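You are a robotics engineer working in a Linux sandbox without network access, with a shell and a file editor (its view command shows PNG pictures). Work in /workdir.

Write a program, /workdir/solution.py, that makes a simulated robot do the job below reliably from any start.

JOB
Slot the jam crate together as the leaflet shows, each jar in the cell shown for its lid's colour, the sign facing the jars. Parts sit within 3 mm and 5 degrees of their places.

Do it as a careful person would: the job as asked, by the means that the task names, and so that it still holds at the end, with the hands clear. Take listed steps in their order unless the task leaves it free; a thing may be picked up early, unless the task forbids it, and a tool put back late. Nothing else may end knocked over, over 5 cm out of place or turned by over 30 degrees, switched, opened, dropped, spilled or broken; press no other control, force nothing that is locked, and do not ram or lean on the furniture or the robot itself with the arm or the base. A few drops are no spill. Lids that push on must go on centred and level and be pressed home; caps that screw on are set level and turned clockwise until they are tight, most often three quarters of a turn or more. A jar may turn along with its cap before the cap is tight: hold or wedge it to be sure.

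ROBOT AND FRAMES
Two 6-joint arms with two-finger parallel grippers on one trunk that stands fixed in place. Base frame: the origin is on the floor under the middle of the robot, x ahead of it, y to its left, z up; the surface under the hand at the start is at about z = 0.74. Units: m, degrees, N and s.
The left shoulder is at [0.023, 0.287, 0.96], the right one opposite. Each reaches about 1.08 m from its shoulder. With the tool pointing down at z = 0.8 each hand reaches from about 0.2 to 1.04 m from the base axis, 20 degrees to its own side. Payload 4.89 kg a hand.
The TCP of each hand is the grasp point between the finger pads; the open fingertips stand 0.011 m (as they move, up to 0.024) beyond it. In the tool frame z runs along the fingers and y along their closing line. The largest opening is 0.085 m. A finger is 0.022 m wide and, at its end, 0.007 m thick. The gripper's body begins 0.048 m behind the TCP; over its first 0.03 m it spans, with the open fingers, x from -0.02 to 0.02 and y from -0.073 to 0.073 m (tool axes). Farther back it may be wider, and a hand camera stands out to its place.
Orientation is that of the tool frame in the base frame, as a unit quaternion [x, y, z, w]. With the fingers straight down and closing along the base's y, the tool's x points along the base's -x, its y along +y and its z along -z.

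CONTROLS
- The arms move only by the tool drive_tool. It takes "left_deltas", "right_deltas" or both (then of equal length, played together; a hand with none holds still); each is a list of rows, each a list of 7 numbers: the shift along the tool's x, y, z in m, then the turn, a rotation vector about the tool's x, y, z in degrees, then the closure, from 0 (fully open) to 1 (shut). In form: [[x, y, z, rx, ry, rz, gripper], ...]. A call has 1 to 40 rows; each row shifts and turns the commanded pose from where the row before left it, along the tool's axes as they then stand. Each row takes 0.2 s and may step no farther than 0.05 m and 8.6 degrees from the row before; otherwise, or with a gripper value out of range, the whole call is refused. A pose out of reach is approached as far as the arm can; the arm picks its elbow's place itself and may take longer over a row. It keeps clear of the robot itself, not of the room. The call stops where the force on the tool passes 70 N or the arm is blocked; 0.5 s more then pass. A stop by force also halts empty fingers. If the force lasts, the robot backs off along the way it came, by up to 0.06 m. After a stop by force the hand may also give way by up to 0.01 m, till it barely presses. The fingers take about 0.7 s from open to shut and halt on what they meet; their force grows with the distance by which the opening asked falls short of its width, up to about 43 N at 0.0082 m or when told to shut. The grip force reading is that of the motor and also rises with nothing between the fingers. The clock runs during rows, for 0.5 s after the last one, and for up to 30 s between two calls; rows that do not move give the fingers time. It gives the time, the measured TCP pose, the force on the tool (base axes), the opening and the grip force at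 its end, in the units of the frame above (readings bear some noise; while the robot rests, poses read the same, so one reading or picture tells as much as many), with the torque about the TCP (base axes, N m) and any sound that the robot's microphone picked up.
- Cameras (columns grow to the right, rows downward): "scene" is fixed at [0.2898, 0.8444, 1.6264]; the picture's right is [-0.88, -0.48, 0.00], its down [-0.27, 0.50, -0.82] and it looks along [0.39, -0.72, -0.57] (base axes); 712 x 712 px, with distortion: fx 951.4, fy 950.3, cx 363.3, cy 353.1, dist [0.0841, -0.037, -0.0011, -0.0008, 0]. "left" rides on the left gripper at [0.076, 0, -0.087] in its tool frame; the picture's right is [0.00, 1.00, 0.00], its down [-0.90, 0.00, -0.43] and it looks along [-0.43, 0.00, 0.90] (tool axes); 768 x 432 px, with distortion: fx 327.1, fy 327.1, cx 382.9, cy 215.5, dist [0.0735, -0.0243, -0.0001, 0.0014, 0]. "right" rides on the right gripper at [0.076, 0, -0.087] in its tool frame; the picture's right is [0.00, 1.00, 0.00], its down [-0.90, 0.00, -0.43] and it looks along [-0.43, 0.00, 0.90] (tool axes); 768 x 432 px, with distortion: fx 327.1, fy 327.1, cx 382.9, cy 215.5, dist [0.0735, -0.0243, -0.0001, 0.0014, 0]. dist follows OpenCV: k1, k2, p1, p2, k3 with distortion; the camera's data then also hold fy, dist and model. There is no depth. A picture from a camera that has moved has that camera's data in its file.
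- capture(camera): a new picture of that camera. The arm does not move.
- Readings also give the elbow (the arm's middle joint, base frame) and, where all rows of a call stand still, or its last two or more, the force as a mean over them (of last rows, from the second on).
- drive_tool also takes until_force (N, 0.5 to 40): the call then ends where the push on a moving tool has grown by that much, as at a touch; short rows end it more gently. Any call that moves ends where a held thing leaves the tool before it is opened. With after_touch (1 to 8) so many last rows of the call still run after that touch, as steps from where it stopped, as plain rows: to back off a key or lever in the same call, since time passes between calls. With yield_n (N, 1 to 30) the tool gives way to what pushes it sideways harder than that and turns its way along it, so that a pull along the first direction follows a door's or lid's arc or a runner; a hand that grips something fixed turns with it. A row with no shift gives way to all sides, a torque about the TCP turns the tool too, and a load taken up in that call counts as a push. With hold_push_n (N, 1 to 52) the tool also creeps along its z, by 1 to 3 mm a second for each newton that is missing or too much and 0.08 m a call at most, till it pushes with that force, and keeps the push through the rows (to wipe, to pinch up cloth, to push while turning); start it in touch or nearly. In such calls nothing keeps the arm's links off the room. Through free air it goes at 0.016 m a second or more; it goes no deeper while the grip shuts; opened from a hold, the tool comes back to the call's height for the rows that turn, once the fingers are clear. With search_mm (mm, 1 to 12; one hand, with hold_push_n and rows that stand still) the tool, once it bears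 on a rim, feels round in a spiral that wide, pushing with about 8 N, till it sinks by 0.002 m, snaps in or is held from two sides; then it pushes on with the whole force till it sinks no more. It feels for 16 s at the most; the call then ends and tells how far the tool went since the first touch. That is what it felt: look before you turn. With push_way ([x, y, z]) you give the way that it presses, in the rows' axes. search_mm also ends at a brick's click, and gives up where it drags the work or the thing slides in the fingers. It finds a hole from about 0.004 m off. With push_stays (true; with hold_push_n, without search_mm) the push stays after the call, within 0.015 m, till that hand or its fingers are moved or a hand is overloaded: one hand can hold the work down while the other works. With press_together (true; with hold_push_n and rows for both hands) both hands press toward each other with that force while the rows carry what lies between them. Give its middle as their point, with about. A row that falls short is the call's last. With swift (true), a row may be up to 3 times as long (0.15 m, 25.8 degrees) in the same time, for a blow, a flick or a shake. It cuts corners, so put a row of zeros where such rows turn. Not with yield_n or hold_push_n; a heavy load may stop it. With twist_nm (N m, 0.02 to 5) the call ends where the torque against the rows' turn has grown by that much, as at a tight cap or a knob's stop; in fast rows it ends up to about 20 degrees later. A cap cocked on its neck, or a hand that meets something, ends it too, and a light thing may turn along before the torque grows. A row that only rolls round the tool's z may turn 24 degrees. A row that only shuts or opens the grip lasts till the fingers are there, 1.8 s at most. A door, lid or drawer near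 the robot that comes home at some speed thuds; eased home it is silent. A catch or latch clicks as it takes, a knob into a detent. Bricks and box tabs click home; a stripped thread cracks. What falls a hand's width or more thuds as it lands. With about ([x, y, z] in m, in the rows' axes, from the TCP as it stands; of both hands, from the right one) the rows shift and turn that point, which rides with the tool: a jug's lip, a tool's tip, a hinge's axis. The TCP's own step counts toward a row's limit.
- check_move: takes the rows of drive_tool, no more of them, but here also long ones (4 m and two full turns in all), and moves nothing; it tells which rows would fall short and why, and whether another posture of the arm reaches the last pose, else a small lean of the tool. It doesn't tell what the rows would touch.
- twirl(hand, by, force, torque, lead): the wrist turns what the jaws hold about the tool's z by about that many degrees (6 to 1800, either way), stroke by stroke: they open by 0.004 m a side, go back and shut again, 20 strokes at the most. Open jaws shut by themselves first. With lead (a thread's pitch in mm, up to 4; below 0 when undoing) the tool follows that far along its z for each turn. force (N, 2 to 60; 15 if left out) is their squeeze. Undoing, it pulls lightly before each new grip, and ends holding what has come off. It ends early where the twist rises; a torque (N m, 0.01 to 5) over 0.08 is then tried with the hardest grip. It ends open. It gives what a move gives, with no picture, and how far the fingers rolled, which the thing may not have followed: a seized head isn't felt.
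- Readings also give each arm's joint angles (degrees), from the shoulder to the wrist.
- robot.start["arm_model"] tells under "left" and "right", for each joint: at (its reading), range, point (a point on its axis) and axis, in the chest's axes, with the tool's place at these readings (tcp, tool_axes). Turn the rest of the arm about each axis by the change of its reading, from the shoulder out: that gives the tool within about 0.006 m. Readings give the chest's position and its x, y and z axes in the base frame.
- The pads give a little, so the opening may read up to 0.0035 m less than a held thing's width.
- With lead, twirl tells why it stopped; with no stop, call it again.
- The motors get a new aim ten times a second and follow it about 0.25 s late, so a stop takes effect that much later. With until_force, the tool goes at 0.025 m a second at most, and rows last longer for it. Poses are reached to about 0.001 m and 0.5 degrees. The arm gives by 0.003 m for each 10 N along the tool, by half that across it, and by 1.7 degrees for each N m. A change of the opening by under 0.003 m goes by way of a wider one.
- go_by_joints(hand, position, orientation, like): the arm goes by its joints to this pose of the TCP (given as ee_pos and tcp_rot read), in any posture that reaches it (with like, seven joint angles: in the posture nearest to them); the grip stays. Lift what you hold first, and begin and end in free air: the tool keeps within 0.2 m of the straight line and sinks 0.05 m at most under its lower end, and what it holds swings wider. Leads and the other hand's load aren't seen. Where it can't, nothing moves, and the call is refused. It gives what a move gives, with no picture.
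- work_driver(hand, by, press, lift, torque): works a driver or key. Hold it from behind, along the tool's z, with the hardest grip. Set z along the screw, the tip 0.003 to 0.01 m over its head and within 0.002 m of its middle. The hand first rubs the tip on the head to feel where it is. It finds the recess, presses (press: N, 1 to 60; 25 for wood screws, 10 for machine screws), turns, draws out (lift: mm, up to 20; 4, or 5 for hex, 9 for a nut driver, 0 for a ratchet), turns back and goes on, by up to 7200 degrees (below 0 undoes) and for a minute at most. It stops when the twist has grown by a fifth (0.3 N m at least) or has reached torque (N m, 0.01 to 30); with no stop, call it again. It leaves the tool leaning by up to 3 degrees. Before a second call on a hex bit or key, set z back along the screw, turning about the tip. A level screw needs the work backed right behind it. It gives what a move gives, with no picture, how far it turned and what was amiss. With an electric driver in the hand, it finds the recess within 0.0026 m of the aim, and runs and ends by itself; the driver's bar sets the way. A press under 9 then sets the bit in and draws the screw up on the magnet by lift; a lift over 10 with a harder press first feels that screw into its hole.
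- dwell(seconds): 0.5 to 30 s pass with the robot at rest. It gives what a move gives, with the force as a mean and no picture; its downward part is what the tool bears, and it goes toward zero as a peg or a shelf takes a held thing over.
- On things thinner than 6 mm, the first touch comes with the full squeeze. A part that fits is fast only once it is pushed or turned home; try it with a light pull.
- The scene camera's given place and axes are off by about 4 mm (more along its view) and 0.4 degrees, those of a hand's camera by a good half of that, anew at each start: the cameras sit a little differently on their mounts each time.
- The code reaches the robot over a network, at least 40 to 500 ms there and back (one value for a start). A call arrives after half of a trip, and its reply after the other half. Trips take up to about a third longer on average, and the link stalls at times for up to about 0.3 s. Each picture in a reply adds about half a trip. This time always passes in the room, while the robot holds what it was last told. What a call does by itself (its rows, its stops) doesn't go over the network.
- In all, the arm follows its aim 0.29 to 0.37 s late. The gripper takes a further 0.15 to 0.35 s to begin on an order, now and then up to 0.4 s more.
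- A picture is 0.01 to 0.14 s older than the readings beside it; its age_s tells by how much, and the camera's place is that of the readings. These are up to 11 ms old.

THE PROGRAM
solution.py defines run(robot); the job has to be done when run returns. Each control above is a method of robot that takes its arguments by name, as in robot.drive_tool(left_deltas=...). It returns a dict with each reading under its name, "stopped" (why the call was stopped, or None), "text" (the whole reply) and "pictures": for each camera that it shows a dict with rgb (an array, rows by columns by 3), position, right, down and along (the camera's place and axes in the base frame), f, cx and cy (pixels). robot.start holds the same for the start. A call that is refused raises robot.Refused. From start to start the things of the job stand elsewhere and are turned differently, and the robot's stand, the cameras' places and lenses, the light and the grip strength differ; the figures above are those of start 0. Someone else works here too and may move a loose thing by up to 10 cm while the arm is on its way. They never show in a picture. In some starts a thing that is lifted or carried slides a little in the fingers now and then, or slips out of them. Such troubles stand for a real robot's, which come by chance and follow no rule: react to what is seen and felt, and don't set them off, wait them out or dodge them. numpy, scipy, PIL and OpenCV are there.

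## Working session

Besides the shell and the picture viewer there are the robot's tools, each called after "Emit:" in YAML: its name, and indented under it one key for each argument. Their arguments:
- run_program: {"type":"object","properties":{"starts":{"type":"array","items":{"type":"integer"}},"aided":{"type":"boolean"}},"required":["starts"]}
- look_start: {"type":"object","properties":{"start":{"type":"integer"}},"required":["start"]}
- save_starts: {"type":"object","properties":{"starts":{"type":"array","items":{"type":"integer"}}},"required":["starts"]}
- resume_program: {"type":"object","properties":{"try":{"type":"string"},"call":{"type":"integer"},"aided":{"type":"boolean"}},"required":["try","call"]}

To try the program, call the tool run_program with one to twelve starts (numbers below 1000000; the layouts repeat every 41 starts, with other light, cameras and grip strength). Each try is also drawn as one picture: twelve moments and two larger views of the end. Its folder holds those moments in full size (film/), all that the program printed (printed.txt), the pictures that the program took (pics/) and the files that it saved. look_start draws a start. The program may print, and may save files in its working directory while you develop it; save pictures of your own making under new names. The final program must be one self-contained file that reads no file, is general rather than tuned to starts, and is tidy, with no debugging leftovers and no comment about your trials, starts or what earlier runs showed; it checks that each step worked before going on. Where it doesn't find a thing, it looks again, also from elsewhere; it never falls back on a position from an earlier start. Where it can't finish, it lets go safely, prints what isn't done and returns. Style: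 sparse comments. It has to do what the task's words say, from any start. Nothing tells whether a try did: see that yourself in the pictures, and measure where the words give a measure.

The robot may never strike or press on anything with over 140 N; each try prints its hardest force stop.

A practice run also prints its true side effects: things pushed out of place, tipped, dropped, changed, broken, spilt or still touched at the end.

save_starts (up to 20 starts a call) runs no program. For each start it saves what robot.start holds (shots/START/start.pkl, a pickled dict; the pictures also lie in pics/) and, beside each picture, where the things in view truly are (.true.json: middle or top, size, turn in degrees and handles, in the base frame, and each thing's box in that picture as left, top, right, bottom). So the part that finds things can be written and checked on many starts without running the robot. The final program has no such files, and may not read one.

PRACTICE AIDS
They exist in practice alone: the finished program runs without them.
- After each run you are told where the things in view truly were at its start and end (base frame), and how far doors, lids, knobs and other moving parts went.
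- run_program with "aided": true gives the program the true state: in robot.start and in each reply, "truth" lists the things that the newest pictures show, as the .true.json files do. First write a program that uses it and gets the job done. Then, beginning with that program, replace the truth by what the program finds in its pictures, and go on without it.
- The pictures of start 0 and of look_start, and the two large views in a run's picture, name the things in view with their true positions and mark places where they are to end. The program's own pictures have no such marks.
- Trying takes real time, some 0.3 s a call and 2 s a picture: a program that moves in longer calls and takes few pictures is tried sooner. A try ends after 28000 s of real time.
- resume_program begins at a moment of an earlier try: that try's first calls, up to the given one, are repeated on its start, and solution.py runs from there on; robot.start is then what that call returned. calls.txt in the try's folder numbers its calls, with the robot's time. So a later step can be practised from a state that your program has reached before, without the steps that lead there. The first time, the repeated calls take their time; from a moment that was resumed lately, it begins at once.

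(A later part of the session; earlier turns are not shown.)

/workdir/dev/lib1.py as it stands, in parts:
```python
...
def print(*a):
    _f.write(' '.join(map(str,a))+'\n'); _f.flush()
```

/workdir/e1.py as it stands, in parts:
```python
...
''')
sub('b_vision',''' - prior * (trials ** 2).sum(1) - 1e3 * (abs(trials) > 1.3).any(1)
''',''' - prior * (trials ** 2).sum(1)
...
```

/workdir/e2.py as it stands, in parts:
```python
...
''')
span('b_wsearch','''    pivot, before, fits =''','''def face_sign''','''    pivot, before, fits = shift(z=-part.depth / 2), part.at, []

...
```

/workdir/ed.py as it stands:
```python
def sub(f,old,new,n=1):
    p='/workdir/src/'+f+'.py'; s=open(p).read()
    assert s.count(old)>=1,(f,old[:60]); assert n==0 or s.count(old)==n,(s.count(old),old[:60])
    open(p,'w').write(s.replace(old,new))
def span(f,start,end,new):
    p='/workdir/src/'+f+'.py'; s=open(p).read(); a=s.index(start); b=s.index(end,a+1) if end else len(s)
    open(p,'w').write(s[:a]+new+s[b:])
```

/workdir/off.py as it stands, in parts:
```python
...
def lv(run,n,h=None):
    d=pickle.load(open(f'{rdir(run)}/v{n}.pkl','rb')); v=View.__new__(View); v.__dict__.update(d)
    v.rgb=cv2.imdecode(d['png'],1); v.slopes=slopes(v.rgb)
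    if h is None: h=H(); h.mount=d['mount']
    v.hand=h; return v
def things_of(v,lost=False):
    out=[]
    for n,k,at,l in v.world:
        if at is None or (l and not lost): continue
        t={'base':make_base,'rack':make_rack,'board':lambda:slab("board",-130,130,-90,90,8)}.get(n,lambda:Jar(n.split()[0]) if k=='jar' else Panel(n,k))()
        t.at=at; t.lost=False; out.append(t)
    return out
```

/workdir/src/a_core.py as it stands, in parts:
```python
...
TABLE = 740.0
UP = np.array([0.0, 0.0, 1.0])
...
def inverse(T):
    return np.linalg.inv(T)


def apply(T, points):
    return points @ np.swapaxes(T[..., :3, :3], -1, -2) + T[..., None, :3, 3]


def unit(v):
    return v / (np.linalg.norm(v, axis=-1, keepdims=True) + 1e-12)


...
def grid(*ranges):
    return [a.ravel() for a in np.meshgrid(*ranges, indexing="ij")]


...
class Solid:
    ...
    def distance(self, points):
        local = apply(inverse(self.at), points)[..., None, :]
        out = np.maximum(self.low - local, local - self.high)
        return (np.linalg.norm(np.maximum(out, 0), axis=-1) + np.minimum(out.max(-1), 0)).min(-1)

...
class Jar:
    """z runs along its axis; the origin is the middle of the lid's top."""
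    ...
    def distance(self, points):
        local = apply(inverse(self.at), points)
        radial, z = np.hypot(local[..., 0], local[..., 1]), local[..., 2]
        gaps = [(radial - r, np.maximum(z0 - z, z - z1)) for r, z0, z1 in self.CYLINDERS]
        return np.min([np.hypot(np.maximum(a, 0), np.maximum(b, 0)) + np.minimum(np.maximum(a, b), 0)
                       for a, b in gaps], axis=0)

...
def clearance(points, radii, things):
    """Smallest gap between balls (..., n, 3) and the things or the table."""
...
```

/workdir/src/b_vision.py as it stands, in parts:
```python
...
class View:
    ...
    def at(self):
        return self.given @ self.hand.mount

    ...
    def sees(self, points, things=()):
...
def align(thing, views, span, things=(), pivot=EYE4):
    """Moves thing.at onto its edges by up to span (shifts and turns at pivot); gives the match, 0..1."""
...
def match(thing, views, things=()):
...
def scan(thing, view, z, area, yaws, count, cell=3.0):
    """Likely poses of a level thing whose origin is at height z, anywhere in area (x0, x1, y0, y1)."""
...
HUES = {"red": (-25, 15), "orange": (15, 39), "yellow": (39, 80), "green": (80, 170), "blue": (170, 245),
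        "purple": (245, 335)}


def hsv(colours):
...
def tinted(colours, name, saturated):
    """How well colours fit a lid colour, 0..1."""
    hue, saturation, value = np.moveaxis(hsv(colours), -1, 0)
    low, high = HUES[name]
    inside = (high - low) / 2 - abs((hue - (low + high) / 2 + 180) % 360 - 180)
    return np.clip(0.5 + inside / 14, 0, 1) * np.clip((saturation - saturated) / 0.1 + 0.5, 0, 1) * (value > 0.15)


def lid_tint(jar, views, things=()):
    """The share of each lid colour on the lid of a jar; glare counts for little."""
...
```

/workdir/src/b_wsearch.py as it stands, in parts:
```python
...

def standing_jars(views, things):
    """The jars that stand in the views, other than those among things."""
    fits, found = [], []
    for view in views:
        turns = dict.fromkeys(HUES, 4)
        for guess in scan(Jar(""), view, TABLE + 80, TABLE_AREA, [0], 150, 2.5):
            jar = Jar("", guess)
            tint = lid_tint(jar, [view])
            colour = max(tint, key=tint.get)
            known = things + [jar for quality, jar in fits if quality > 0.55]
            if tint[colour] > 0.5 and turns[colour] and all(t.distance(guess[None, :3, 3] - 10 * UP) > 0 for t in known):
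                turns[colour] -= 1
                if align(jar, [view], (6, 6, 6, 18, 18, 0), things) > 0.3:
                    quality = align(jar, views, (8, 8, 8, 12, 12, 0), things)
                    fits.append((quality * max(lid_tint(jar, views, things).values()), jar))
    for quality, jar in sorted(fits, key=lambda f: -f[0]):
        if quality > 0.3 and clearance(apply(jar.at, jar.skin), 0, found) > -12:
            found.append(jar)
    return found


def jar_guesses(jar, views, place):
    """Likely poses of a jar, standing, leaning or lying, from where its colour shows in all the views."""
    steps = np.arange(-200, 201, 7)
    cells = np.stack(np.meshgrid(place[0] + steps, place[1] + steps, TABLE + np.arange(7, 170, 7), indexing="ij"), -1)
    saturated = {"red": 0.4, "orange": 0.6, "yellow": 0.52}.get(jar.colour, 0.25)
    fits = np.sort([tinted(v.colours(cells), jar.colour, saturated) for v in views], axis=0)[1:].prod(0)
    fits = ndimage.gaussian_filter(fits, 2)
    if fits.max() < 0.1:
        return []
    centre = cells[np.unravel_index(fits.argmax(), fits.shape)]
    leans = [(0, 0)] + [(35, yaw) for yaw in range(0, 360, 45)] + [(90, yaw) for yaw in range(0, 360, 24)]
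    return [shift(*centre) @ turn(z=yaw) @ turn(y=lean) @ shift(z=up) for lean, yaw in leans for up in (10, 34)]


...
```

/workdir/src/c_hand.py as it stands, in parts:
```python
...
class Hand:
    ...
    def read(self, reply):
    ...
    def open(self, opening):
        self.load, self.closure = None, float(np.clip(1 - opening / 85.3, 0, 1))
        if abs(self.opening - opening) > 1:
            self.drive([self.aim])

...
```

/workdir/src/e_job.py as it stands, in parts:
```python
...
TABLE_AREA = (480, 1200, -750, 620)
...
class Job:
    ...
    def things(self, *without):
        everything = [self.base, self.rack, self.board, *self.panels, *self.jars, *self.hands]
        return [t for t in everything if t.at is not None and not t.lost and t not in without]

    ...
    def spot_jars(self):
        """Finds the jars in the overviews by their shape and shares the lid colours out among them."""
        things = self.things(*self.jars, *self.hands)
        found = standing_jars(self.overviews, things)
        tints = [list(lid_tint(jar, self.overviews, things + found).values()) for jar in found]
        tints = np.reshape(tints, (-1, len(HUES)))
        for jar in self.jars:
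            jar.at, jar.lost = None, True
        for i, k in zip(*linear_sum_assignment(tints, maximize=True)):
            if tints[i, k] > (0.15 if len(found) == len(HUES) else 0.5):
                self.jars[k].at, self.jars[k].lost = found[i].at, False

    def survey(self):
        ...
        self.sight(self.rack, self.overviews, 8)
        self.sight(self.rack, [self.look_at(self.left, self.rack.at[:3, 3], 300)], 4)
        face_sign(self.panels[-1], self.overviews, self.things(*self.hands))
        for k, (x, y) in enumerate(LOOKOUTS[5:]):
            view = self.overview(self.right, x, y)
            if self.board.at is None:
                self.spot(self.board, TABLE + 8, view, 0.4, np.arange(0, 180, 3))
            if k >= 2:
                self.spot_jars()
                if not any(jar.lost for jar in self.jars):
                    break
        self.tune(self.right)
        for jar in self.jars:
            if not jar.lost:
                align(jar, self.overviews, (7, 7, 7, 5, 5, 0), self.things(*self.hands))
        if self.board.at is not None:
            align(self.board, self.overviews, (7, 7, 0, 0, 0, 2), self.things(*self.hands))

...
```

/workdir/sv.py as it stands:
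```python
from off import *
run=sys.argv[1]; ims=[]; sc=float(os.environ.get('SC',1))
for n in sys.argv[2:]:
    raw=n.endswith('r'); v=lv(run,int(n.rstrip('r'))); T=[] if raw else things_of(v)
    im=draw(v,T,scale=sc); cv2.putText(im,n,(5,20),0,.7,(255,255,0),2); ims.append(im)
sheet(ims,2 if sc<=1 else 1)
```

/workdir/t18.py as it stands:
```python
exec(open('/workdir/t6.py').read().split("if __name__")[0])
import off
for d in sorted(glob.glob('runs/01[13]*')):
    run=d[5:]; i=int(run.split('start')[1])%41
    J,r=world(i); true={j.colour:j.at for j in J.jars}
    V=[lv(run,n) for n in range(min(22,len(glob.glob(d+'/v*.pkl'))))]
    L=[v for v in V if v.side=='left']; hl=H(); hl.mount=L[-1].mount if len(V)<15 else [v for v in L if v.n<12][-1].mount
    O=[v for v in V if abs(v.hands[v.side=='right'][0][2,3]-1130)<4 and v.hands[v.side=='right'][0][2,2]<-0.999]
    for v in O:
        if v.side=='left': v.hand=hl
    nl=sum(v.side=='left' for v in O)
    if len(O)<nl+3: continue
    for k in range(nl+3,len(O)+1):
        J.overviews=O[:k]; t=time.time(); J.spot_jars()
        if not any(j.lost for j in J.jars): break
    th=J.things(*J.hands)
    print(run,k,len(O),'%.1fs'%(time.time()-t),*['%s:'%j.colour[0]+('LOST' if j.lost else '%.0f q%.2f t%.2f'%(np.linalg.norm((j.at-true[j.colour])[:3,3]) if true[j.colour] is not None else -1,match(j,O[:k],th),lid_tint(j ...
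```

View /workdir/view/a.png

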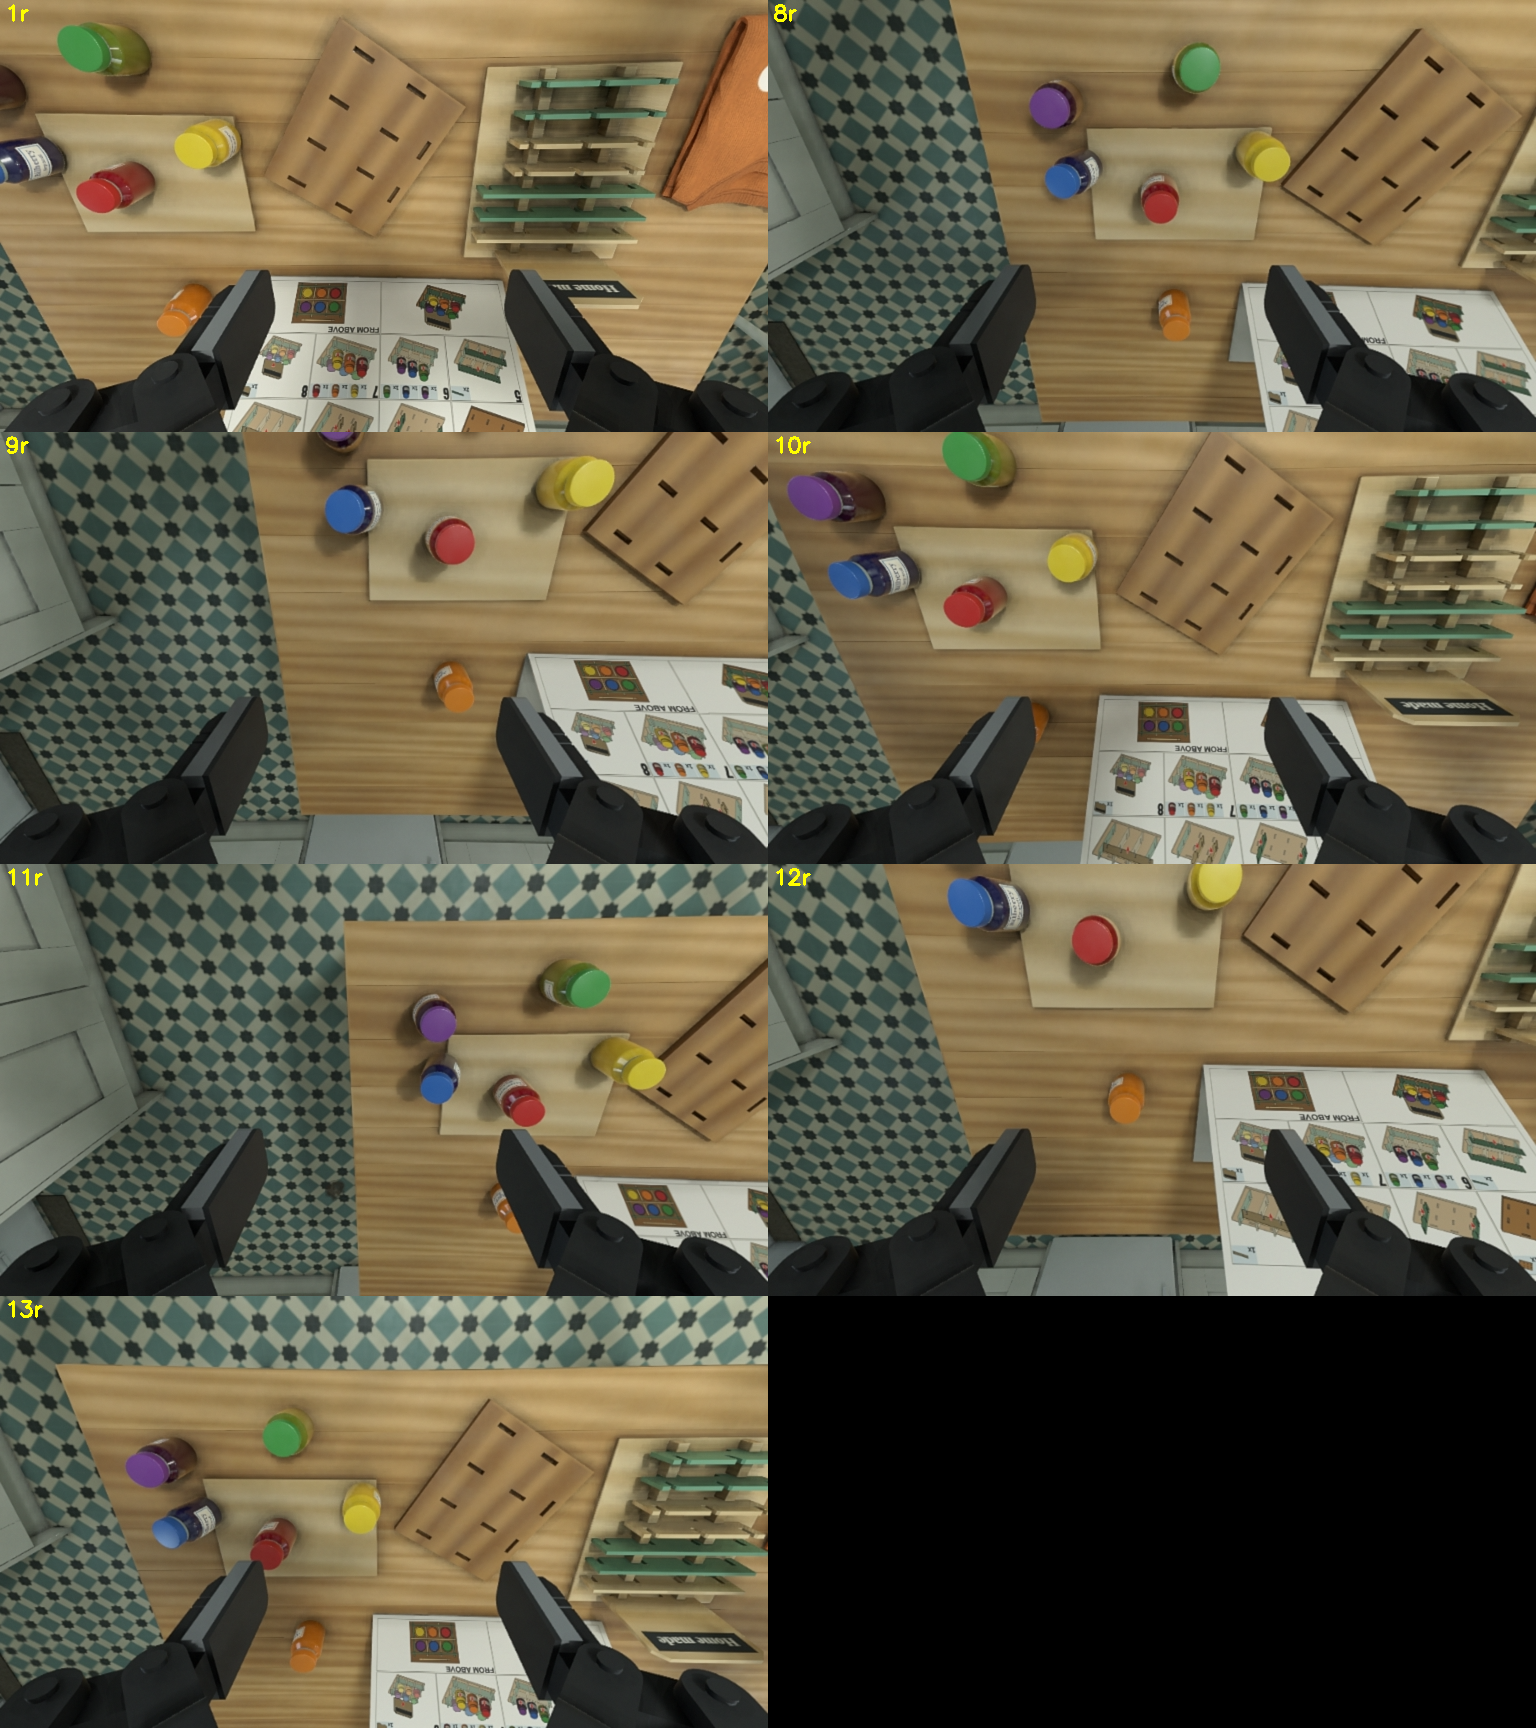

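```bash
cd /workdir; cat > e3.py <<'E'
from ed import *
v='b_vision'; w='b_wsearch'; j='e_job'
span(w,'def standing_jars','def jar_guesses','''def standing_jars(views, things):
    """The jars that stand in the views, other than those among things."""
    fits, found = [], []
    for view in views:
        lids = np.array(scan(Jar(""), view, TABLE + 80, TABLE_AREA, [0], 1200, 2.5))
        colours = view.colours(apply(lids, np.c_[(*grid((-11, 0, 11), (-11, 0, 11)), np.zeros(9))]))
        for name in HUES:
            for guess in lids[tinted(colours, name, VIVID[name]).mean(1) > 0.7][:4]:
                jar, known = Jar("", guess), things + [jar for quality, jar in fits if quality > 0.5]
                if (all(t.distance(guess[None, :3, 3] - 10 * UP) > 0 for t in known)
                        and align(jar, [view], (6, 6, 6, 18, 18, 0), things) > 0.3):
                    quality = align(jar, views, (8, 8, 8, 12, 12, 0), things)
                    fits.append((quality * max(lid_tint(jar, views, things).values()), jar))
    for quality, jar in sorted(fits, key=lambda f: -f[0]):
        if quality > 0.3 and clearance(apply(jar.at, jar.skin), 0, found) > -12:
            found.append(jar)
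    return found


''')
sub(w,'''    saturated = {"red": 0.4, "orange": 0.6, "yellow": 0.52}.get(jar.colour, 0.25)
''','')
sub(w,'jar.colour, saturated)','jar.colour, VIVID[jar.colour])')
sub(v,'''        "purple": (245, 335)}
''','''        "purple": (245, 335)}
VIVID = dict.fromkeys(HUES, 0.25) | {"red": 0.35, "orange": 0.58, "yellow": 0.45}  # saturation that sets a lid off
''')
sub(j,'''        for jar in self.jars:
            if not jar.lost:
                align(jar, self.overviews, (7, 7, 7, 5, 5, 0), self.things(*self.hands))
        if self.board''','''        self.spot_jars()
        if self.board''')
E
python e3.py; python t18.py
```

```text
011_start0 | 5 | 5 | 3.8s | r:4 q0.64 t0.92 | o:-1 q0.63 t0.99 | y:2 q0.67 t0.99 | g:2 q0.65 t0.97 | b:3 q0.67 t0.96 | p:3 q0.68 t0.94
011_start13 | 5 | 7 | 5.9s | r:2 q0.51 t0.96 | o:2 q0.56 t0.95 | y:9 q0.52 t0.96 | g:5 q0.50 t0.95 | b:9 q0.54 t0.95 | p:4 q0.51 t0.89
011_start2 | 5 | 5 | 4.9s | r:2 q0.65 t0.96 | o:2 q0.62 t0.99 | y:2 q0.63 t0.99 | g:2 q0.61 t0.97 | b:2 q0.69 t0.97 | p:2 q0.68 t0.94
011_start3 | 5 | 5 | 6.5s | r:10 q0.52 t0.83 | o:3 q0.57 t0.99 | y:5 q0.61 t0.96 | g:4 q0.54 t0.95 | b:5 q0.67 t0.98 | p:4 q0.57 t0.90
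011_start6 | 5 | 5 | 3.8s | r:2 q0.65 t0.98 | o:2 q0.66 t0.99 | y:2 q0.61 t0.99 | g:10 q0.62 t0.92 | b:2 q0.69 t0.97 | p:5 q0.63 t0.95
011_start7 | 5 | 5 | 4.6s | r:5 q0.44 t0.94 | o:5 q0.60 t0.91 | y:5 q0.58 t0.99 | g:-1 q0.48 t0.91 | b:5 q0.60 t0.94 | p:6 q0.62 t0.95
011_start8 | 5 | 5 | 4.8s | r:3 q0.59 t0.97 | o:1 q0.62 t0.99 | y:10 q0.57 t0.99 | g:6 q0.55 t0.96 | b:5 q0.61 t0.94 | p:2 q0.63 t0.94
011_start9 | 5 | 5 | 3.9s | r:2 q0.57 t0.94 | o:2 q0.54 t0.99 | y:10 q0.59 t0.97 | g:2 q0.62 t0.94 | b:1 q0.60 t0.95 | p:3 q0.62 t0.92
013_start51 | 5 | 8 | 5.2s | r:6 q0.54 t0.89 | o:9 q0.59 t0.97 | y:9 q0.70 t0.98 | g:7 q0.53 t0.87 | b:3 q0.57 t0.88 | p:10 q0.45 t0.90
013_start53 | 5 | 5 | 4.6s | r:9 q0.60 t0.97 | o:9 q0.66 t0.99 | y:5 q0.66 t0.97 | g:5 q0.64 t0.96 | b:5 q0.63 t0.92 | p:7 q0.56 t0.94
013_start59 | 5 | 5 | 3.5s | r:2 q0.67 t0.95 | o:1 q0.61 t0.99 | y:2 q0.60 t0.98 | g:2 q0.62 t0.88 | b:1 q0.67 t0.91 | p:2 q0.65 t0.95
013_start63 | 5 | 8 | 4.7s | r:4 q0.60 t0.96 | o:14 q0.38 t0.96 | y:2 q0.60 t0.99 | g:4 q0.58 t0.98 | b:12 q0.62 t0.96 | p:3 q0.64 t0.96
013_start67 | 5 | 5 | 5.5s | r:9 q0.53 t0.95 | o:6 q0.54 t0.99 | y:5 q0.68 t0.99 | g:7 q0.56 t0.96 | b:5 q0.56 t0.96 | p:5 q0.51 t0.90
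013_start70 | 5 | 5 | 4.9s | r:1 q0.53 t0.98 | o:1 q0.56 t0.98 | y:4 q0.61 t0.98 | g:5 q0.54 t0.88 | b:12 q0.61 t0.94 | p:3 q0.55 t0.92
013_start80 | 5 | 5 | 4.7s | r:6 q0.57 t0.92 | o:2 q0.68 t0.99 | y:11 q0.69 t0.99 | g:4 q0.67 t0.97 | b:2 q0.70 t0.98 | p:2 q0.69 t0.95
```

```bash
cd /workdir; awk '$1>=200 && $1<=256' runs/013_start70/log.txt | cut -c1-175
```

```text
 200  400.7      sight base [v69] q0.61 [0.4 0.  0. ] [ 0.   0.  -0.1] @ [695.   72.9 752. ] tilt 0.0
 201  400.7      side_view base [v70] q0.70 [-1.4  0.3  0.9] [0.  0.  0.2] @ [694.6  71.6 752.9] tilt 0.0
 201  400.7      check_hold side [v69,v70] q0.72 [ 0.   0.3 -0.1] [0.  0.2 0. ] @ [630.2  79.8 837.5] tilt 0.1
 201  400.7      check_hold side [v69,v70] q0.72 [-0.   0.3 -0.1] [ 0.   0.2 -0. ] @ [630.2  79.8 837.5] tilt 0.1
 201  400.7      slide -0.0
 201  400.7      check_hold side [v69,v70] q0.74 [-0.6 -0.  -0. ] [-0.  -0.1  0. ] @ [630.3  80.4 837.5] tilt 0.1
 203  408.0      drive left 32 {'until_force': 5} [629.7  79.2 798.6] F [0.1, -0.4, 0.4] w 0.0062 stopped in row 21 (left hand): the force on the tool changed by as muc
 204  408.0      sight base [v71] q0.54 [-0.2 -0.1  0. ] [0. 0. 0.] @ [695.1  72.7 752. ] tilt 0.0
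 205  408.0      side_view base [v72] q0.69 [-1.1  0.5  0.9] [0.  0.  0.2] @ [694.5  71.7 752.9] tilt 0.0
 205  408.0      check_hold side [v71,v72] q0.74 [0.  0.  0.3] [ 0.  -0.2 -0. ] @ [629.8  80.5 810.2] tilt 0.2
 205  408.0      check_hold side [v71,v72] q0.74 [-0.   0.   0.3] [ 0.  -0.2 -0. ] @ [629.8  80.5 810.2] tilt 0.2
 205  408.0      slide 0.0
 205  408.0      check_hold side [v71,v72] q0.77 [0.6 0.  0. ] [ 0.  0. -0.] @ [629.7  79.9 810.2] tilt 0.1
 207  411.7      drive left 1 {'until_force': 5} [628.2  75.  825.4] F [-0.3, -0.9, -1.3] w 0.0062 
 208  411.7      sight base [v73] q0.62 [-0.  -0.3  0. ] [ 0.   0.  -0.1] @ [695.3  72.7 752. ] tilt 0.0
 209  411.7      side_view base [v74] q0.69 [-1.1  0.6  0.9] [0.  0.  0.2] @ [694.6  71.7 752.9] tilt 0.0
 209  411.7      check_hold side [v73,v74] q0.73 [ 0.   0.2 -0. ] [0.  0.3 0.1] @ [628.5  75.6 837. ] tilt 0.2
 209  411.7      check_hold side [v73,v74] q0.73 [ 0.   0.2 -0. ] [0.  0.3 0.1] @ [628.5  75.6 837. ] tilt 0.2
 209  411.7      slide 0.0
 209  411.7      check_hold side [v73,v74] q0.73 [-0. -0.  0.] [-0. -0.  0.] @ [628.5  75.6 837. ] tilt 0.2
 211  416.0      drive left 32 {'until_force': 5} [629.3  75.3 818.3] F [-0.3, 0.5, -1.3] w 0.0062 stopped in row 7 (left hand): the force on the tool changed by as much
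 211  416.0   wiggle left hand [ 1.  -0.1  0. ]
 212  417.6       drive left 4 {'hold_push_n': 4} [629.8  75.1 812.5] F [-2.2, 1.4, -0.6] w 0.0062 
 213  420.6      drive left 25 {'until_force': 5} [629.9  75.8 801. ] F [0.4, 0.3, 1.0] w 0.0062 stopped in row 12 (left hand): the force on the tool changed by as muc
 214  420.6      sight base [v75] q0.52 [-0.5 -0.8  0. ] [0.  0.  0.1] @ [696.1  72.1 752. ] tilt 0.0
 215  420.6      side_view base [v76] q0.68 [-0.7  0.2  0.6] [0.  0.  0.2] @ [695.8  71.4 752.6] tilt 0.0
 215  420.6      check_hold side [v75,v76] q0.77 [-0.  -0.1 -0.2] [ 0.  -0.3 -0.2] @ [630.1  76.5 812.3] tilt 0.1
 215  420.6      check_hold side [v75,v76] q0.77 [-0.  -0.1 -0.2] [ 0.  -0.3 -0.2] @ [630.1  76.5 812.3] tilt 0.1
 215  420.6      slide 0.0
 215  420.6      check_hold side [v75,v76] q0.79 [ 0.7 -0.   0.1] [0. 0. 0.] @ [630.   75.8 812.4] tilt 0.1
 217  424.5      drive left 2 {'until_force': 5} [630.8  82.4 827.1] F [-0.2, 0.9, 0.5] w 0.0062 
 218  424.5      sight base [v77] q0.69 [0.4 0.1 0. ] [ 0.  0. -0.] @ [696.1  72.5 752. ] tilt 0.0
 219  424.5      side_view base [v78] q0.71 [-1.   0.4  0.8] [0.  0.  0.2] @ [695.6  71.5 752.8] tilt 0.0
 219  424.5      check_hold side [v77,v78] q0.73 [-0.   0.  -0.4] [-0.   0.2  0.1] @ [630.9  82.4 838.1] tilt 0.1
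 219  424.5      check_hold side [v77,v78] q0.73 [-0.   0.  -0.4] [-0.   0.2  0.1] @ [630.9  82.4 838.1] tilt 0.1
 219  424.5      slide 0.0
 219  424.5      check_hold side [v77,v78] q0.74 [-0.3 -0.  -0. ] [-0. -0.  0.] @ [631.   82.7 838.1] tilt 0.1
 221  429.0      drive left 32 {'until_force': 5} [630.5  82.9 818.3] F [0.0, -0.9, -1.1] w 0.0062 stopped in row 8 (left hand): the force on the tool changed by as much
 221  429.0   wiggle left hand [ 1.  -0.1  0. ]
 222  430.6       drive left 4 {'hold_push_n': 4} [631.1  82.6 812.6] F [-2.0, 0.3, -0.1] w 0.0062 
 223  433.6      drive left 24 {'until_force': 5} [632.1  82.7 800.9] F [0.1, -0.3, -0.3] w 0.0062 stopped in row 11 (left hand): the force on the tool changed by as muc
 224  433.6      sight base [v79] q0.62 [-0.  -0.8  0. ] [0.  0.  0.1] @ [696.9  72.4 752. ] tilt 0.0
 225  433.6      side_view base [v80] q0.69 [-1.   0.   0.8] [0.  0.  0.2] @ [696.8  71.3 752.8] tilt 0.0
 225  433.6      check_hold side [v79,v80] q0.79 [ 0.  -0.3  0.2] [ 0.  -0.1 -0.1] @ [631.9  83.  812.1] tilt 0.1
 225  433.6      check_hold side [v79,v80] q0.79 [ 0.  -0.3  0.2] [ 0.  -0.1 -0.1] @ [631.9  83.  812.1] tilt 0.1
 225  433.6      slide 0.0
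 225  433.6      check_hold side [v79,v80] q0.80 [-0.2  0.  -0. ] [ 0. -0. -0.] @ [631.9  83.2 812.1] tilt 0.1
 227  437.8      drive left 3 {'until_force': 5} [630.8  72.  826.1] F [-0.7, -0.2, 0.0] w 0.0062 
 228  437.8      sight base [v81] q0.62 [ 0.  -0.4  0. ] [ 0.  0. -0.] @ [697.3  72.4 752. ] tilt 0.0
 229  437.8      side_view base [v82] q0.72 [-1.   0.2  0.7] [0.  0.  0.2] @ [697.   71.4 752.7] tilt 0.0
 229  437.8      check_hold side [v81,v82] q0.72 [ 0.   0.5 -0.1] [0.  0.2 0. ] @ [631.1  72.4 837.1] tilt 0.1
 229  437.8      check_hold side [v81,v82] q0.72 [-0.   0.5 -0.2] [0.  0.2 0. ] @ [631.1  72.4 837.1] tilt 0.1
 229  437.8      slide 0.0
 229  437.8      check_hold side [v81,v82] q0.73 [-0.3  0.1 -0.1] [ 0.  -0.1 -0.1] @ [631.3  72.7 837. ] tilt 0.1
 231  444.6      drive left 32 {'until_force': 5} [630.5  70.7 800.8] F [0.3, -0.1, 0.5] w 0.0062 stopped in row 19 (left hand): the force on the tool changed by as muc
 232  444.6      sight base [v83] q0.62 [0.2 0.  0. ] [0. 0. 0.] @ [697.3  72.5 752. ] tilt 0.0
 233  444.6      side_view base [v84] q0.69 [-1.3  0.1  0.8] [0.  0.  0.2] @ [697.   71.3 752.8] tilt 0.0
 233  444.6      check_hold side [v83,v84] q0.76 [-0.  -0.4  0.4] [-0.   0.2  0.1] @ [630.6  71.5 812.1] tilt 0.1
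 233  444.6      check_hold side [v83,v84] q0.76 [-0.  -0.4  0.4] [-0.   0.2  0.1] @ [630.6  71.5 812.1] tilt 0.1
 233  444.6      slide 0.0
 233  444.6      check_hold side [v83,v84] q0.76 [-0.2  0.  -0. ] [-0. -0. -0.] @ [630.6  71.7 812.1] tilt 0.1
 235  448.7      drive left 3 {'until_force': 5} [632.9  86.6 827.5] F [-0.8, -0.5, -0.3] w 0.0062 
 236  448.7      sight base [v85] q0.68 [-0.   0.1  0. ] [ 0.   0.  -0.1] @ [697.3  72.5 752. ] tilt 0.0
 237  448.7      side_view base [v86] q0.70 [-1.2  0.1  0.8] [0.  0.  0.2] @ [697.1  71.3 752.8] tilt 0.0
 237  448.7      check_hold side [v85,v86] q0.73 [-0.  -0.1 -0. ] [-0. -0. -0.] @ [632.9  87.6 838.8] tilt 0.1
 237  448.7      check_hold side [v85,v86] q0.73 [-0.  -0.1 -0. ] [-0. -0. -0.] @ [632.9  87.6 838.8] tilt 0.1
 237  448.7      slide 0.0
 237  448.7      check_hold side [v85,v86] q0.74 [ 0.2 -0.   0.1] [0.  0.1 0. ] @ [632.8  87.4 838.8] tilt 0.1
 239  455.3      drive left 32 {'until_force': 5} [632.6  85.2 801. ] F [-0.5, -0.6, 0.2] w 0.0062 stopped in row 19 (left hand): the force on the tool changed by as muc
 240  455.3      sight base [v87] q0.59 [-0.2 -0.1  0. ] [0.  0.  0.1] @ [697.3  72.3 752. ] tilt 0.0
 241  455.3      side_view base [v88] q0.69 [-0.9  0.3  0.8] [0.  0.  0.2] @ [697.   71.4 752.8] tilt 0.0
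 241  455.3      check_hold side [v87,v88] q0.76 [ 0.   0.  -0.1] [ 0.  -0.1 -0. ] @ [632.5  86.  812.2] tilt 0.1
 241  455.3      check_hold side [v87,v88] q0.76 [-0.   0.  -0.1] [-0.  -0.1 -0. ] @ [632.6  86.  812.2] tilt 0.1
 241  455.3      slide 0.0
 241  455.3      check_hold side [v87,v88] q0.77 [0.3 0.  0. ] [-0.  0. -0.] @ [632.5  85.7 812.2] tilt 0.1
 242  458.0   SETBACK the side does not go in
 242  458.0  place left hand rack <[  0. 126.  40.] [0. 0. 0.]>
 245  469.2      sight rack [v89] q0.69 [ 0.2 -0.4  0. ] [0.  0.  0.2] @ [800.6 371.6 748. ] tilt 0.0
 245  469.2      check_hold side [v89] q0.83 [ 0.  -0.2 -1.8] [ 0.  -0.6  0.1] @ [926.6 364.9 836.4] tilt 0.7
 245  469.2      check_hold side [v89] q0.82 [-0.  -0.2 -1.9] [-0.  -0.6  0.1] @ [926.6 364.9 836.4] tilt 0.7
 246  471.4      drive left 5 {'until_force': 5} [927.6 364.8 802.9] F [-0.2, 0.2, -0.1] w 0.0062 
 247  471.4      sight rack [v90] q0.62 [-0.1  0.   0. ] [ 0.  0. -0.] @ [800.7 371.7 748. ] tilt 0.0
 247  471.4      check_hold side [v90] q0.80 [ 0.   0.2 -0.1] [-0.  -0.2 -0. ] @ [927.5 365.4 812.1] tilt 0.5
 247  471.4      check_hold side [v90] q0.80 [-0.   0.2 -0.1] [ 0.  -0.2 -0. ] @ [927.5 365.4 812.1] tilt 0.5
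 249  475.2      drive left 18 {'until_force': 5} [927.3 364.8 794.1] F [-0.6, -1.6, 0.2] w 0.0062 stopped in row 9 (left hand): the force on the tool changed by as much
 249  475.2   wiggle left hand [ 1.  -0.1  0. ]
 250  476.8       drive left 4 {'hold_push_n': 4} [927.5 364.8 794. ] F [-1.5, -1.5, 3.3] w 0.0062 
 251  479.2       drive left 8 {'hold_push_n': 4} [926.2 365.6 791.9] F [1.4, -0.2, -0.6] w 0.0062 
 252  482.6       drive left 13 {'hold_push_n': 4} [929.3 365.1 778.6] F [-3.7, 0.7, 2.0] w 0.0062 
 253  484.2      drive left 3 {'until_force': 5} [929.4 365.  776.9] F [0.3, 0.3, -0.2] w 0.0062 stopped in row 3 (left hand): the force on the tool changed by as much
 253  484.2  release left hand rack <[926.5 365.1 788. ] [  0.  -0. -93.]>
 256  487.9      sight rack [v91] q0.73 [-0.2  3.4  0. ] [ 0.   0.  -0.1] @ [804.1 371.7 748. ] tilt 0.0
 256  487.9   inspect [side]
```

```bash
cd /workdir; python sv.py 013_start70 71 72 71r 72r;  awk '$1>=176 && $1<=200' runs/013_start70/log.txt | cut -c1-175; awk '$1>=256 && $1<=300' runs/013_start70/log.txt | cut -c1-175 | grep -v "sight\|side_view"
```

```text
 176  363.7      drive left 8 {'until_force': 12} [760.4  65.1 788. ] F [-0.2, 0.8, 1.3] w 0.006 stopped in row 8 (left hand): the force on the tool changed by as much
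 176  363.7  release left hand base <[760.6  65.6 792. ] [  0.   -0.  -96.1]>
 179  366.9      sight base [v60] q0.78 [-0.1 -0.2  0. ] [ 0.   0.  -0.1] @ [695.1  72.5 752. ] tilt 0.0
 180  366.9      side_view base [v61] q0.72 [-1.   0.2  0.8] [0.  0.  0.1] @ [694.8  71.6 752.8] tilt 0.0
 180  366.9      slide 0.0
 180  366.9      confirm side [v60,v61] q0.87 [-0.3  0.   0.2] [ 0.1  0.1 -0.1] @ [760.8  65.7 792.2] tilt 0.1
 180  366.9 bring side base A(2, 4, 4)
 180  366.9  grasp left hand side <[  0.   0. -11.] [180.   0.   0.]> 6.00
 183  373.3      sight rack [v62] q0.68 [0.2 0.5 0. ] [ 0.  0. -0.] @ [801.1 371.8 748. ] tilt 0.0
 183  373.3      confirm side [v62] q0.72 [0. 0. 0.] [ 0.   0.  -0.1] @ [855.  368.8 788. ] tilt 0.0
 185  377.4      drive left 9 {'until_force': 6} [854.  368.4 777. ] F [-0.2, 0.2, 0.2] w 0.02 
 186  378.8  lift left hand 3
 187  380.8      drive left 6 {'until_force': 3} [855.3 369.5 801.7] F [0.1, -0.3, -0.6] w 0.0062 
 187  380.8  place left hand base <[ 0. 66. 40.] [  0.   0. 180.]>
 189  386.6      sight base [v63] q0.66 [ 0.3 -0.4  0. ] [ 0.   0.  -0.1] @ [695.5  72.8 752. ] tilt 0.0
 190  386.6      side_view base [v64] q0.69 [-1.3  0.7  0.8] [0.  0.  0.2] @ [694.6  71.6 752.8] tilt 0.0
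 190  386.6      check_hold side [v63,v64] q0.73 [-0.   0.1  0.5] [ 0.   0.3 -0.1] @ [629.7  79.5 864.3] tilt 0.3
 190  386.6      check_hold side [v63,v64] q0.73 [-0.   0.1  0.5] [ 0.   0.3 -0.1] @ [629.7  79.5 864.3] tilt 0.3
 190  386.6      slide -0.0
 190  386.6      check_hold side [v63,v64] q0.74 [-0.3 -0.  -0.1] [-0.  -0.1  0. ] @ [629.8  79.8 864.2] tilt 0.2
 191  389.9      drive left 6 {'until_force': 5} [628.9  78.6 826.8] F [-0.1, -0.4, -0.3] w 0.0062 
 192  389.9      sight base [v65] q0.62 [-0.1  0.4  0. ] [0.  0.  0.1] @ [695.1  72.8 752. ] tilt 0.0
 193  389.9      side_view base [v66] q0.71 [-1.2  0.4  0.9] [0.  0.  0.2] @ [694.6  71.6 752.9] tilt 0.0
 193  389.9      check_hold side [v65,v66] q0.72 [-0.  -0.4 -0.1] [ 0.  -0.1 -0. ] @ [628.7  79.3 838.1] tilt 0.1
 193  389.9      check_hold side [v65,v66] q0.72 [-0.  -0.3 -0.2] [ 0.  -0.2 -0.1] @ [628.8  79.3 838. ] tilt 0.1
 193  389.9      slide 0.0
 193  389.9      check_hold side [v65,v66] q0.73 [-0.3  0.1 -0.1] [ 0.  -0.1 -0. ] @ [628.8  79.6 838. ] tilt 0.1
 195  396.9      drive left 32 {'until_force': 5} [629.4  78.4 798.6] F [0.0, -0.5, 0.2] w 0.0062 stopped in row 21 (left hand): the force on the tool changed by as muc
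 196  396.9      sight base [v67] q0.52 [-0.3  0.1  0. ] [0.  0.  0.1] @ [695.   72.5 752. ] tilt 0.0
 197  396.9      side_view base [v68] q0.68 [-0.9  0.4  0.8] [0.  0.  0.1] @ [694.5  71.6 752.8] tilt 0.0
 197  396.9      check_hold side [v67,v68] q0.79 [-0.  -0.1  0.2] [-0.  -0.1 -0. ] @ [629.2  79.5 810. ] tilt 0.2
 197  396.9      check_hold side [v67,v68] q0.79 [-0.  -0.1  0.2] [-0.  -0.1 -0. ] @ [629.2  79.5 810. ] tilt 0.2
 197  396.9      slide 0.0
 197  396.9      check_hold side [v67,v68] q0.79 [ 0.3 -0.   0. ] [0. 0. 0.] @ [629.2  79.2 810. ] tilt 0.2
 199  400.7      drive left 1 {'until_force': 5} [630.2  79.1 826.2] F [0.5, 0.3, -0.8] w 0.0062 
 200  400.7      sight base [v69] q0.61 [0.4 0.  0. ] [ 0.   0.  -0.1] @ [695.   72.9 752. ] tilt 0.0
 256  487.9   inspect [side]
 269  516.7       slide 0.0
 269  516.7       confirm side [v92,v93,v94,v95,v96] q0.76 [-0.3  0.1  0. ] [0. 0. 0.] @ [930.4 366.  788. ] tilt 0.0
 269  516.7  grasp left hand side <[  0.   0. -11.] [180.   0.   0.]> 6.00
 272  526.2      confirm side [v97] q0.85 [ 0.   0.1 -0. ] [ 0.   0.  -0.1] @ [929.8 365.2 788. ] tilt 0.0
 274  530.3      drive left 9 {'until_force': 6} [929.7 365.2 776.6] F [-0.1, 0.4, 0.6] w 0.02 
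 275  531.9  lift left hand 3
 276  533.9      drive left 6 {'until_force': 3} [929.9 365.5 800.5] F [-0.4, -0.2, -0.8] w 0.006 
 276  533.9  place left hand base <[ 0. 66. 40.] [  0.   0. 180.]>
 280  545.5      check_hold side [v98,v99] q0.70 [ 0.  -0.   0.1] [-0.   0.2  0. ] @ [632.2  79.2 865.2] tilt 0.3
 280  545.5      check_hold side [v98,v99] q0.70 [ 0.  -0.   0.1] [-0.   0.2  0. ] @ [632.2  79.2 865.2] tilt 0.3
 280  545.5      slide 0.0
 280  545.5      check_hold side [v98,v99] q0.71 [-1. -0. -0.] [-0. -0.  0.] @ [632.3  80.1 865.2] tilt 0.3
 281  548.7      drive left 6 {'until_force': 5} [631.7  79.2 827.4] F [-0.3, 0.4, 0.1] w 0.006 
 283  548.7      check_hold side [v100,v101] q0.72 [ 0.   0.2 -0.2] [-0.  -0.1 -0.2] @ [631.9  79.9 838.3] tilt 0.1
 283  548.7      check_hold side [v100,v101] q0.72 [ 0.   0.2 -0.2] [-0.  -0.1 -0.2] @ [631.9  79.9 838.3] tilt 0.1
 283  548.7      slide 0.0
 283  548.7      check_hold side [v100,v101] q0.72 [-0.1  0.  -0. ] [ 0. -0. -0.] @ [632.   79.9 838.3] tilt 0.1
 285  557.9      drive left 32 {'until_force': 5} [631.5  78.2 781.5] F [-0.2, -0.2, 0.2] w 0.006 stopped in row 32 (left hand): the force on the tool changed by as muc
 286  560.0      drive left 8 {'until_force': 12} [631.4  78.2 781.5] F [-0.5, 0.4, 2.0] w 0.006 stopped in row 7 (left hand): the force on the tool changed by as much
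 286  560.0  release left hand base <[631.8  79.5 792. ] [ -0.    0.  -96.1]>
 290  563.2      slide 0.0
 290  563.2      confirm side [v102,v103] q0.89 [ 0.3 -0.   0.2] [0.  0.1 0. ] @ [631.6  78.9 792.2] tilt 0.1
 290  563.2 inspect [end,end,short divider,short divider,long divider,side]
```

View /workdir/view/a.png

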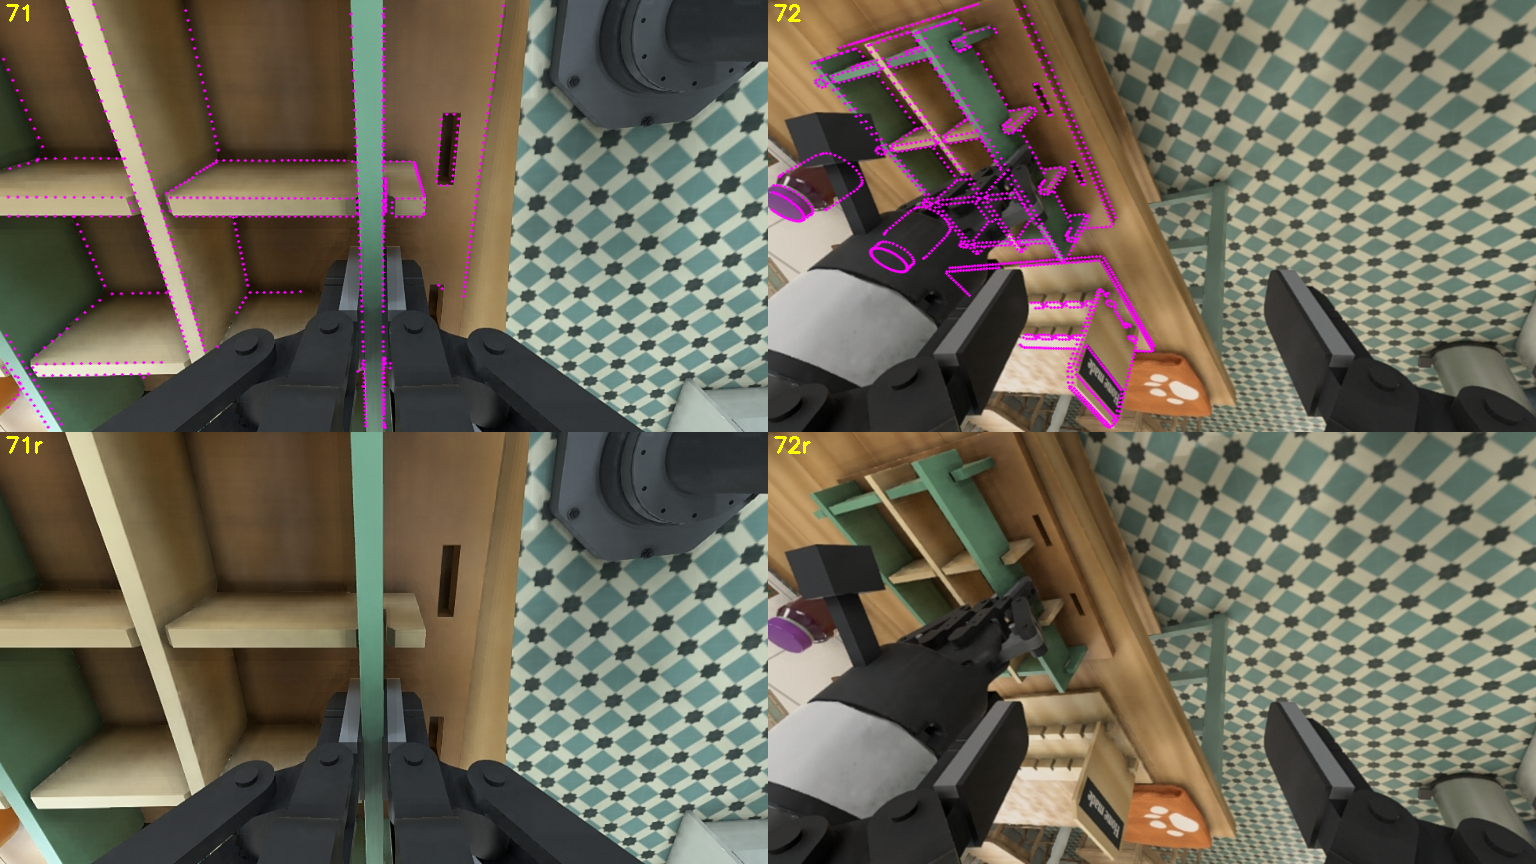

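```bash
cd /workdir; cat > qs.py <<'E'
import re,glob,sys,collections,numpy as np
for d in sorted(sum([glob.glob('/workdir/runs/'+a+'*') for a in sys.argv[1:]],[])):
    Q=collections.defaultdict(list); L=open(d+'/log.txt').read().split('\n')
    for l in L:
        m=re.match(r'\s*(\d+)\s+\S+\s+(sight|confirm|side_view|check_hold) (.*?) \[(v.*?)\] q(\S+)',l)
        if m:
            k=m[2]+' '+('jar' if 'jar' in m[3] else m[3] if m[3] in('base','rack','sign') else 'panel')
            Q[k].append((float(m[5]),m[1]))
    def f(k):
        v=Q[k]
        if 'check' in k:
            b=collections.defaultdict(float)
            for q,c in v: b[c]=max(b[c],q)
            v=[(q,c) for c,q in b.items()]
        return '%s %.2f@%s/%.2f'%(k[:2]+k.split()[1][0],*min(v),np.median([q for q,_ in v]))
    print(d.split('/')[-1],*[f(k) for k in sorted(Q)],sep=' | ')
E
python qs.py 011 013; cat > t19.py <<'E'
from off import *
for d in sorted(glob.glob('runs/01[13]*')):
    run=d[5:]; N=len(glob.glob(d+'/v*.pkl')); out=[]
    for ns,w in (((0,1),9),(range(N-5,N),N-1)):
        T=things_of(lv(run,w)); sign=[t for t in T if t.name=='sign']
        if not sign: continue
        sign=sign[0]; V=[lv(run,n) for n in ns]
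        x, z = grid(np.arange(-60, 61, 6), (-17, -45))
        for y in (-3.2, 3.2):
            band, wood = (apply(sign.at, np.c_[x, 0 * x + y, z - drop]) for drop in (0, 45))
            r=[(v.colours(band).sum(1) / (v.colours(wood).sum(1) + 1))[v.sees(band, T) & v.sees(wood, T)] for v in V if unit(apply(inverse(sign.at), v.at[None, :3, 3])[0])[1] * y > 0.6]
            r=np.concatenate([[],*r]); out.append('%d:%s'%(len(r),np.percentile(r,[10,50,90]) if len(r) else ''))
    print(run,*out)
E
python t19.py
```

```text
011_start0 | chj 0.58@229/0.65 | chp 0.61@92/0.69 | chs 0.66@132/0.70 | coj 0.62@255/0.70 | cop 0.59@84/0.77 | cos 0.72@125/0.74 | sib 0.57@71/0.68 | sib 0.62@309/0.72 | sir 0.65@185/0.71
011_start13 | sir 0.65@15/0.67
011_start2 | chj 0.53@246/0.60 | chp 0.64@93/0.69 | chs 0.65@133/0.70 | coj 0.61@257/0.69 | cop 0.70@100/0.80 | cos 0.68@129/0.84 | sib 0.60@72/0.69 | sib 0.59@92/0.72 | sir 0.64@140/0.74
011_start3 | chp 0.71@46/0.71 | cop 0.74@41/0.77 | sib 0.72@56/0.74 | sib 0.76@48/0.77 | sir 0.70@15/0.73
011_start6 | cop 0.64@41/0.70 | sir 0.62@15/0.68
011_start7 | chj 0.58@244/0.62 | chp 0.70@71/0.73 | chs 0.60@132/0.64 | coj 0.60@252/0.68 | cop 0.71@106/0.79 | cos 0.66@128/0.70 | sib 0.49@71/0.66 | sib 0.58@113/0.68 | sir 0.68@15/0.72
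011_start8 | sir 0.62@15/0.67
011_start9 | chp 0.65@49/0.68 | cop 0.67@99/0.74 | cos 0.31@130/0.46 | sib 0.55@71/0.62 | sib 0.59@45/0.64 | sir 0.57@15/0.69
013_start51 | chj 0.59@230/0.66 | chp 0.61@75/0.69 | chs 0.64@139/0.69 | coj 0.60@331/0.68 | cop 0.69@219/0.76 | cos 0.63@144/0.68 | sib 0.46@78/0.66 | sib 0.57@116/0.67 | sir 0.63@15/0.71
013_start53 | chj 0.50@271/0.66 | chp 0.67@71/0.71 | chs 0.65@130/0.66 | coj 0.65@219/0.69 | cop 0.70@81/0.79 | cos 0.37@324/0.64 | sib 0.58@334/0.66 | sib 0.58@90/0.69 | sir 0.51@324/0.74
013_start55 | sir 0.33@21/0.33
013_start59 | chj 0.58@302/0.63 | chp 0.68@166/0.72 | chs 0.67@149/0.71 | coj 0.49@1280/0.68 | cop 0.66@231/0.79 | cos 0.69@155/0.71 | sib 0.60@85/0.66 | sib 0.58@129/0.64 | sir 0.61@15/0.71
013_start63 | chj 0.59@406/0.68 | chp 0.65@122/0.71 | chs 0.61@139/0.69 | coj 0.09@289/0.71 | cop 0.72@225/0.80 | cos 0.67@444/0.77 | sib 0.62@182/0.69 | sib 0.63@121/0.71 | sir 0.68@15/0.74
013_start67 | chj 0.51@225/0.57 | chp 0.62@93/0.70 | chs 0.62@132/0.67 | coj 0.56@296/0.70 | cop 0.70@100/0.77 | cos 0.76@126/0.79 | sib 0.59@73/0.69 | sib 0.61@149/0.72 | sir 0.65@15/0.73
013_start70 | chj 0.58@334/0.62 | chp 0.70@115/0.74 | chs 0.75@132/0.75 | coj 0.07@309/0.63 | cop 0.72@183/0.77 | cos 0.61@139/0.70 | sib 0.55@71/0.69 | sib 0.52@196/0.68 | sir 0.62@139/0.71
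013_start80 | chj 0.57@332/0.67 | chp 0.64@109/0.71 | chs 0.64@148/0.68 | coj 0.60@328/0.71 | cop 0.69@99/0.81 | cos 0.69@142/0.73 | sib 0.62@187/0.69 | sib 0.55@130/0.71 | sir 0.65@119/0.73
011_start0 63:[0.29 0.32 0.35] 0: 0: 126:[0.82 0.96 1.03]
011_start13 58:[0.29 0.33 0.37] 0: 0: 0:
011_start2 82:[0.34 0.75 1.06] 0: 126:[0.38 0.92 1.72] 0:
011_start3 66:[0.34 0.37 0.67] 0: 0: 0:
011_start6 65:[0.28 0.33 0.36] 0: 100:[0.31 0.35 0.38] 0:
011_start7 84:[0.3  0.32 0.34] 0: 126:[0.34 1.12 1.7 ] 0:
011_start8 50:[0.31 0.41 1.  ] 0: 1:[0.37 0.37 0.37] 0:
011_start9 51:[0.29 0.35 0.38] 0:
013_start51 72:[0.29 0.34 0.64] 0: 168:[0.34 0.49 0.74] 0:
013_start53 63:[0.39 1.02 1.16] 0: 168:[0.36 0.43 0.59] 0:
013_start55 82:[0.32 0.38 0.78] 0: 27:[0.28 1.07 1.17] 0:
013_start59 62:[0.27 0.38 0.87] 0: 0: 125:[0.99 1.02 1.05]
013_start63 76:[0.3  0.34 0.43] 0: 126:[0.36 0.46 0.61] 42:[0.99 1.03 1.07]
013_start67 66:[0.26 0.33 0.4 ] 0: 84:[0.4  0.56 0.84] 42:[0.92 0.98 1.03]
013_start70 84:[0.33 0.35 0.53] 0: 0: 43:[0.99 1.01 1.06]
013_start80 67:[0.3  0.34 0.42] 0: 126:[0.4  0.49 0.9 ] 0:
```

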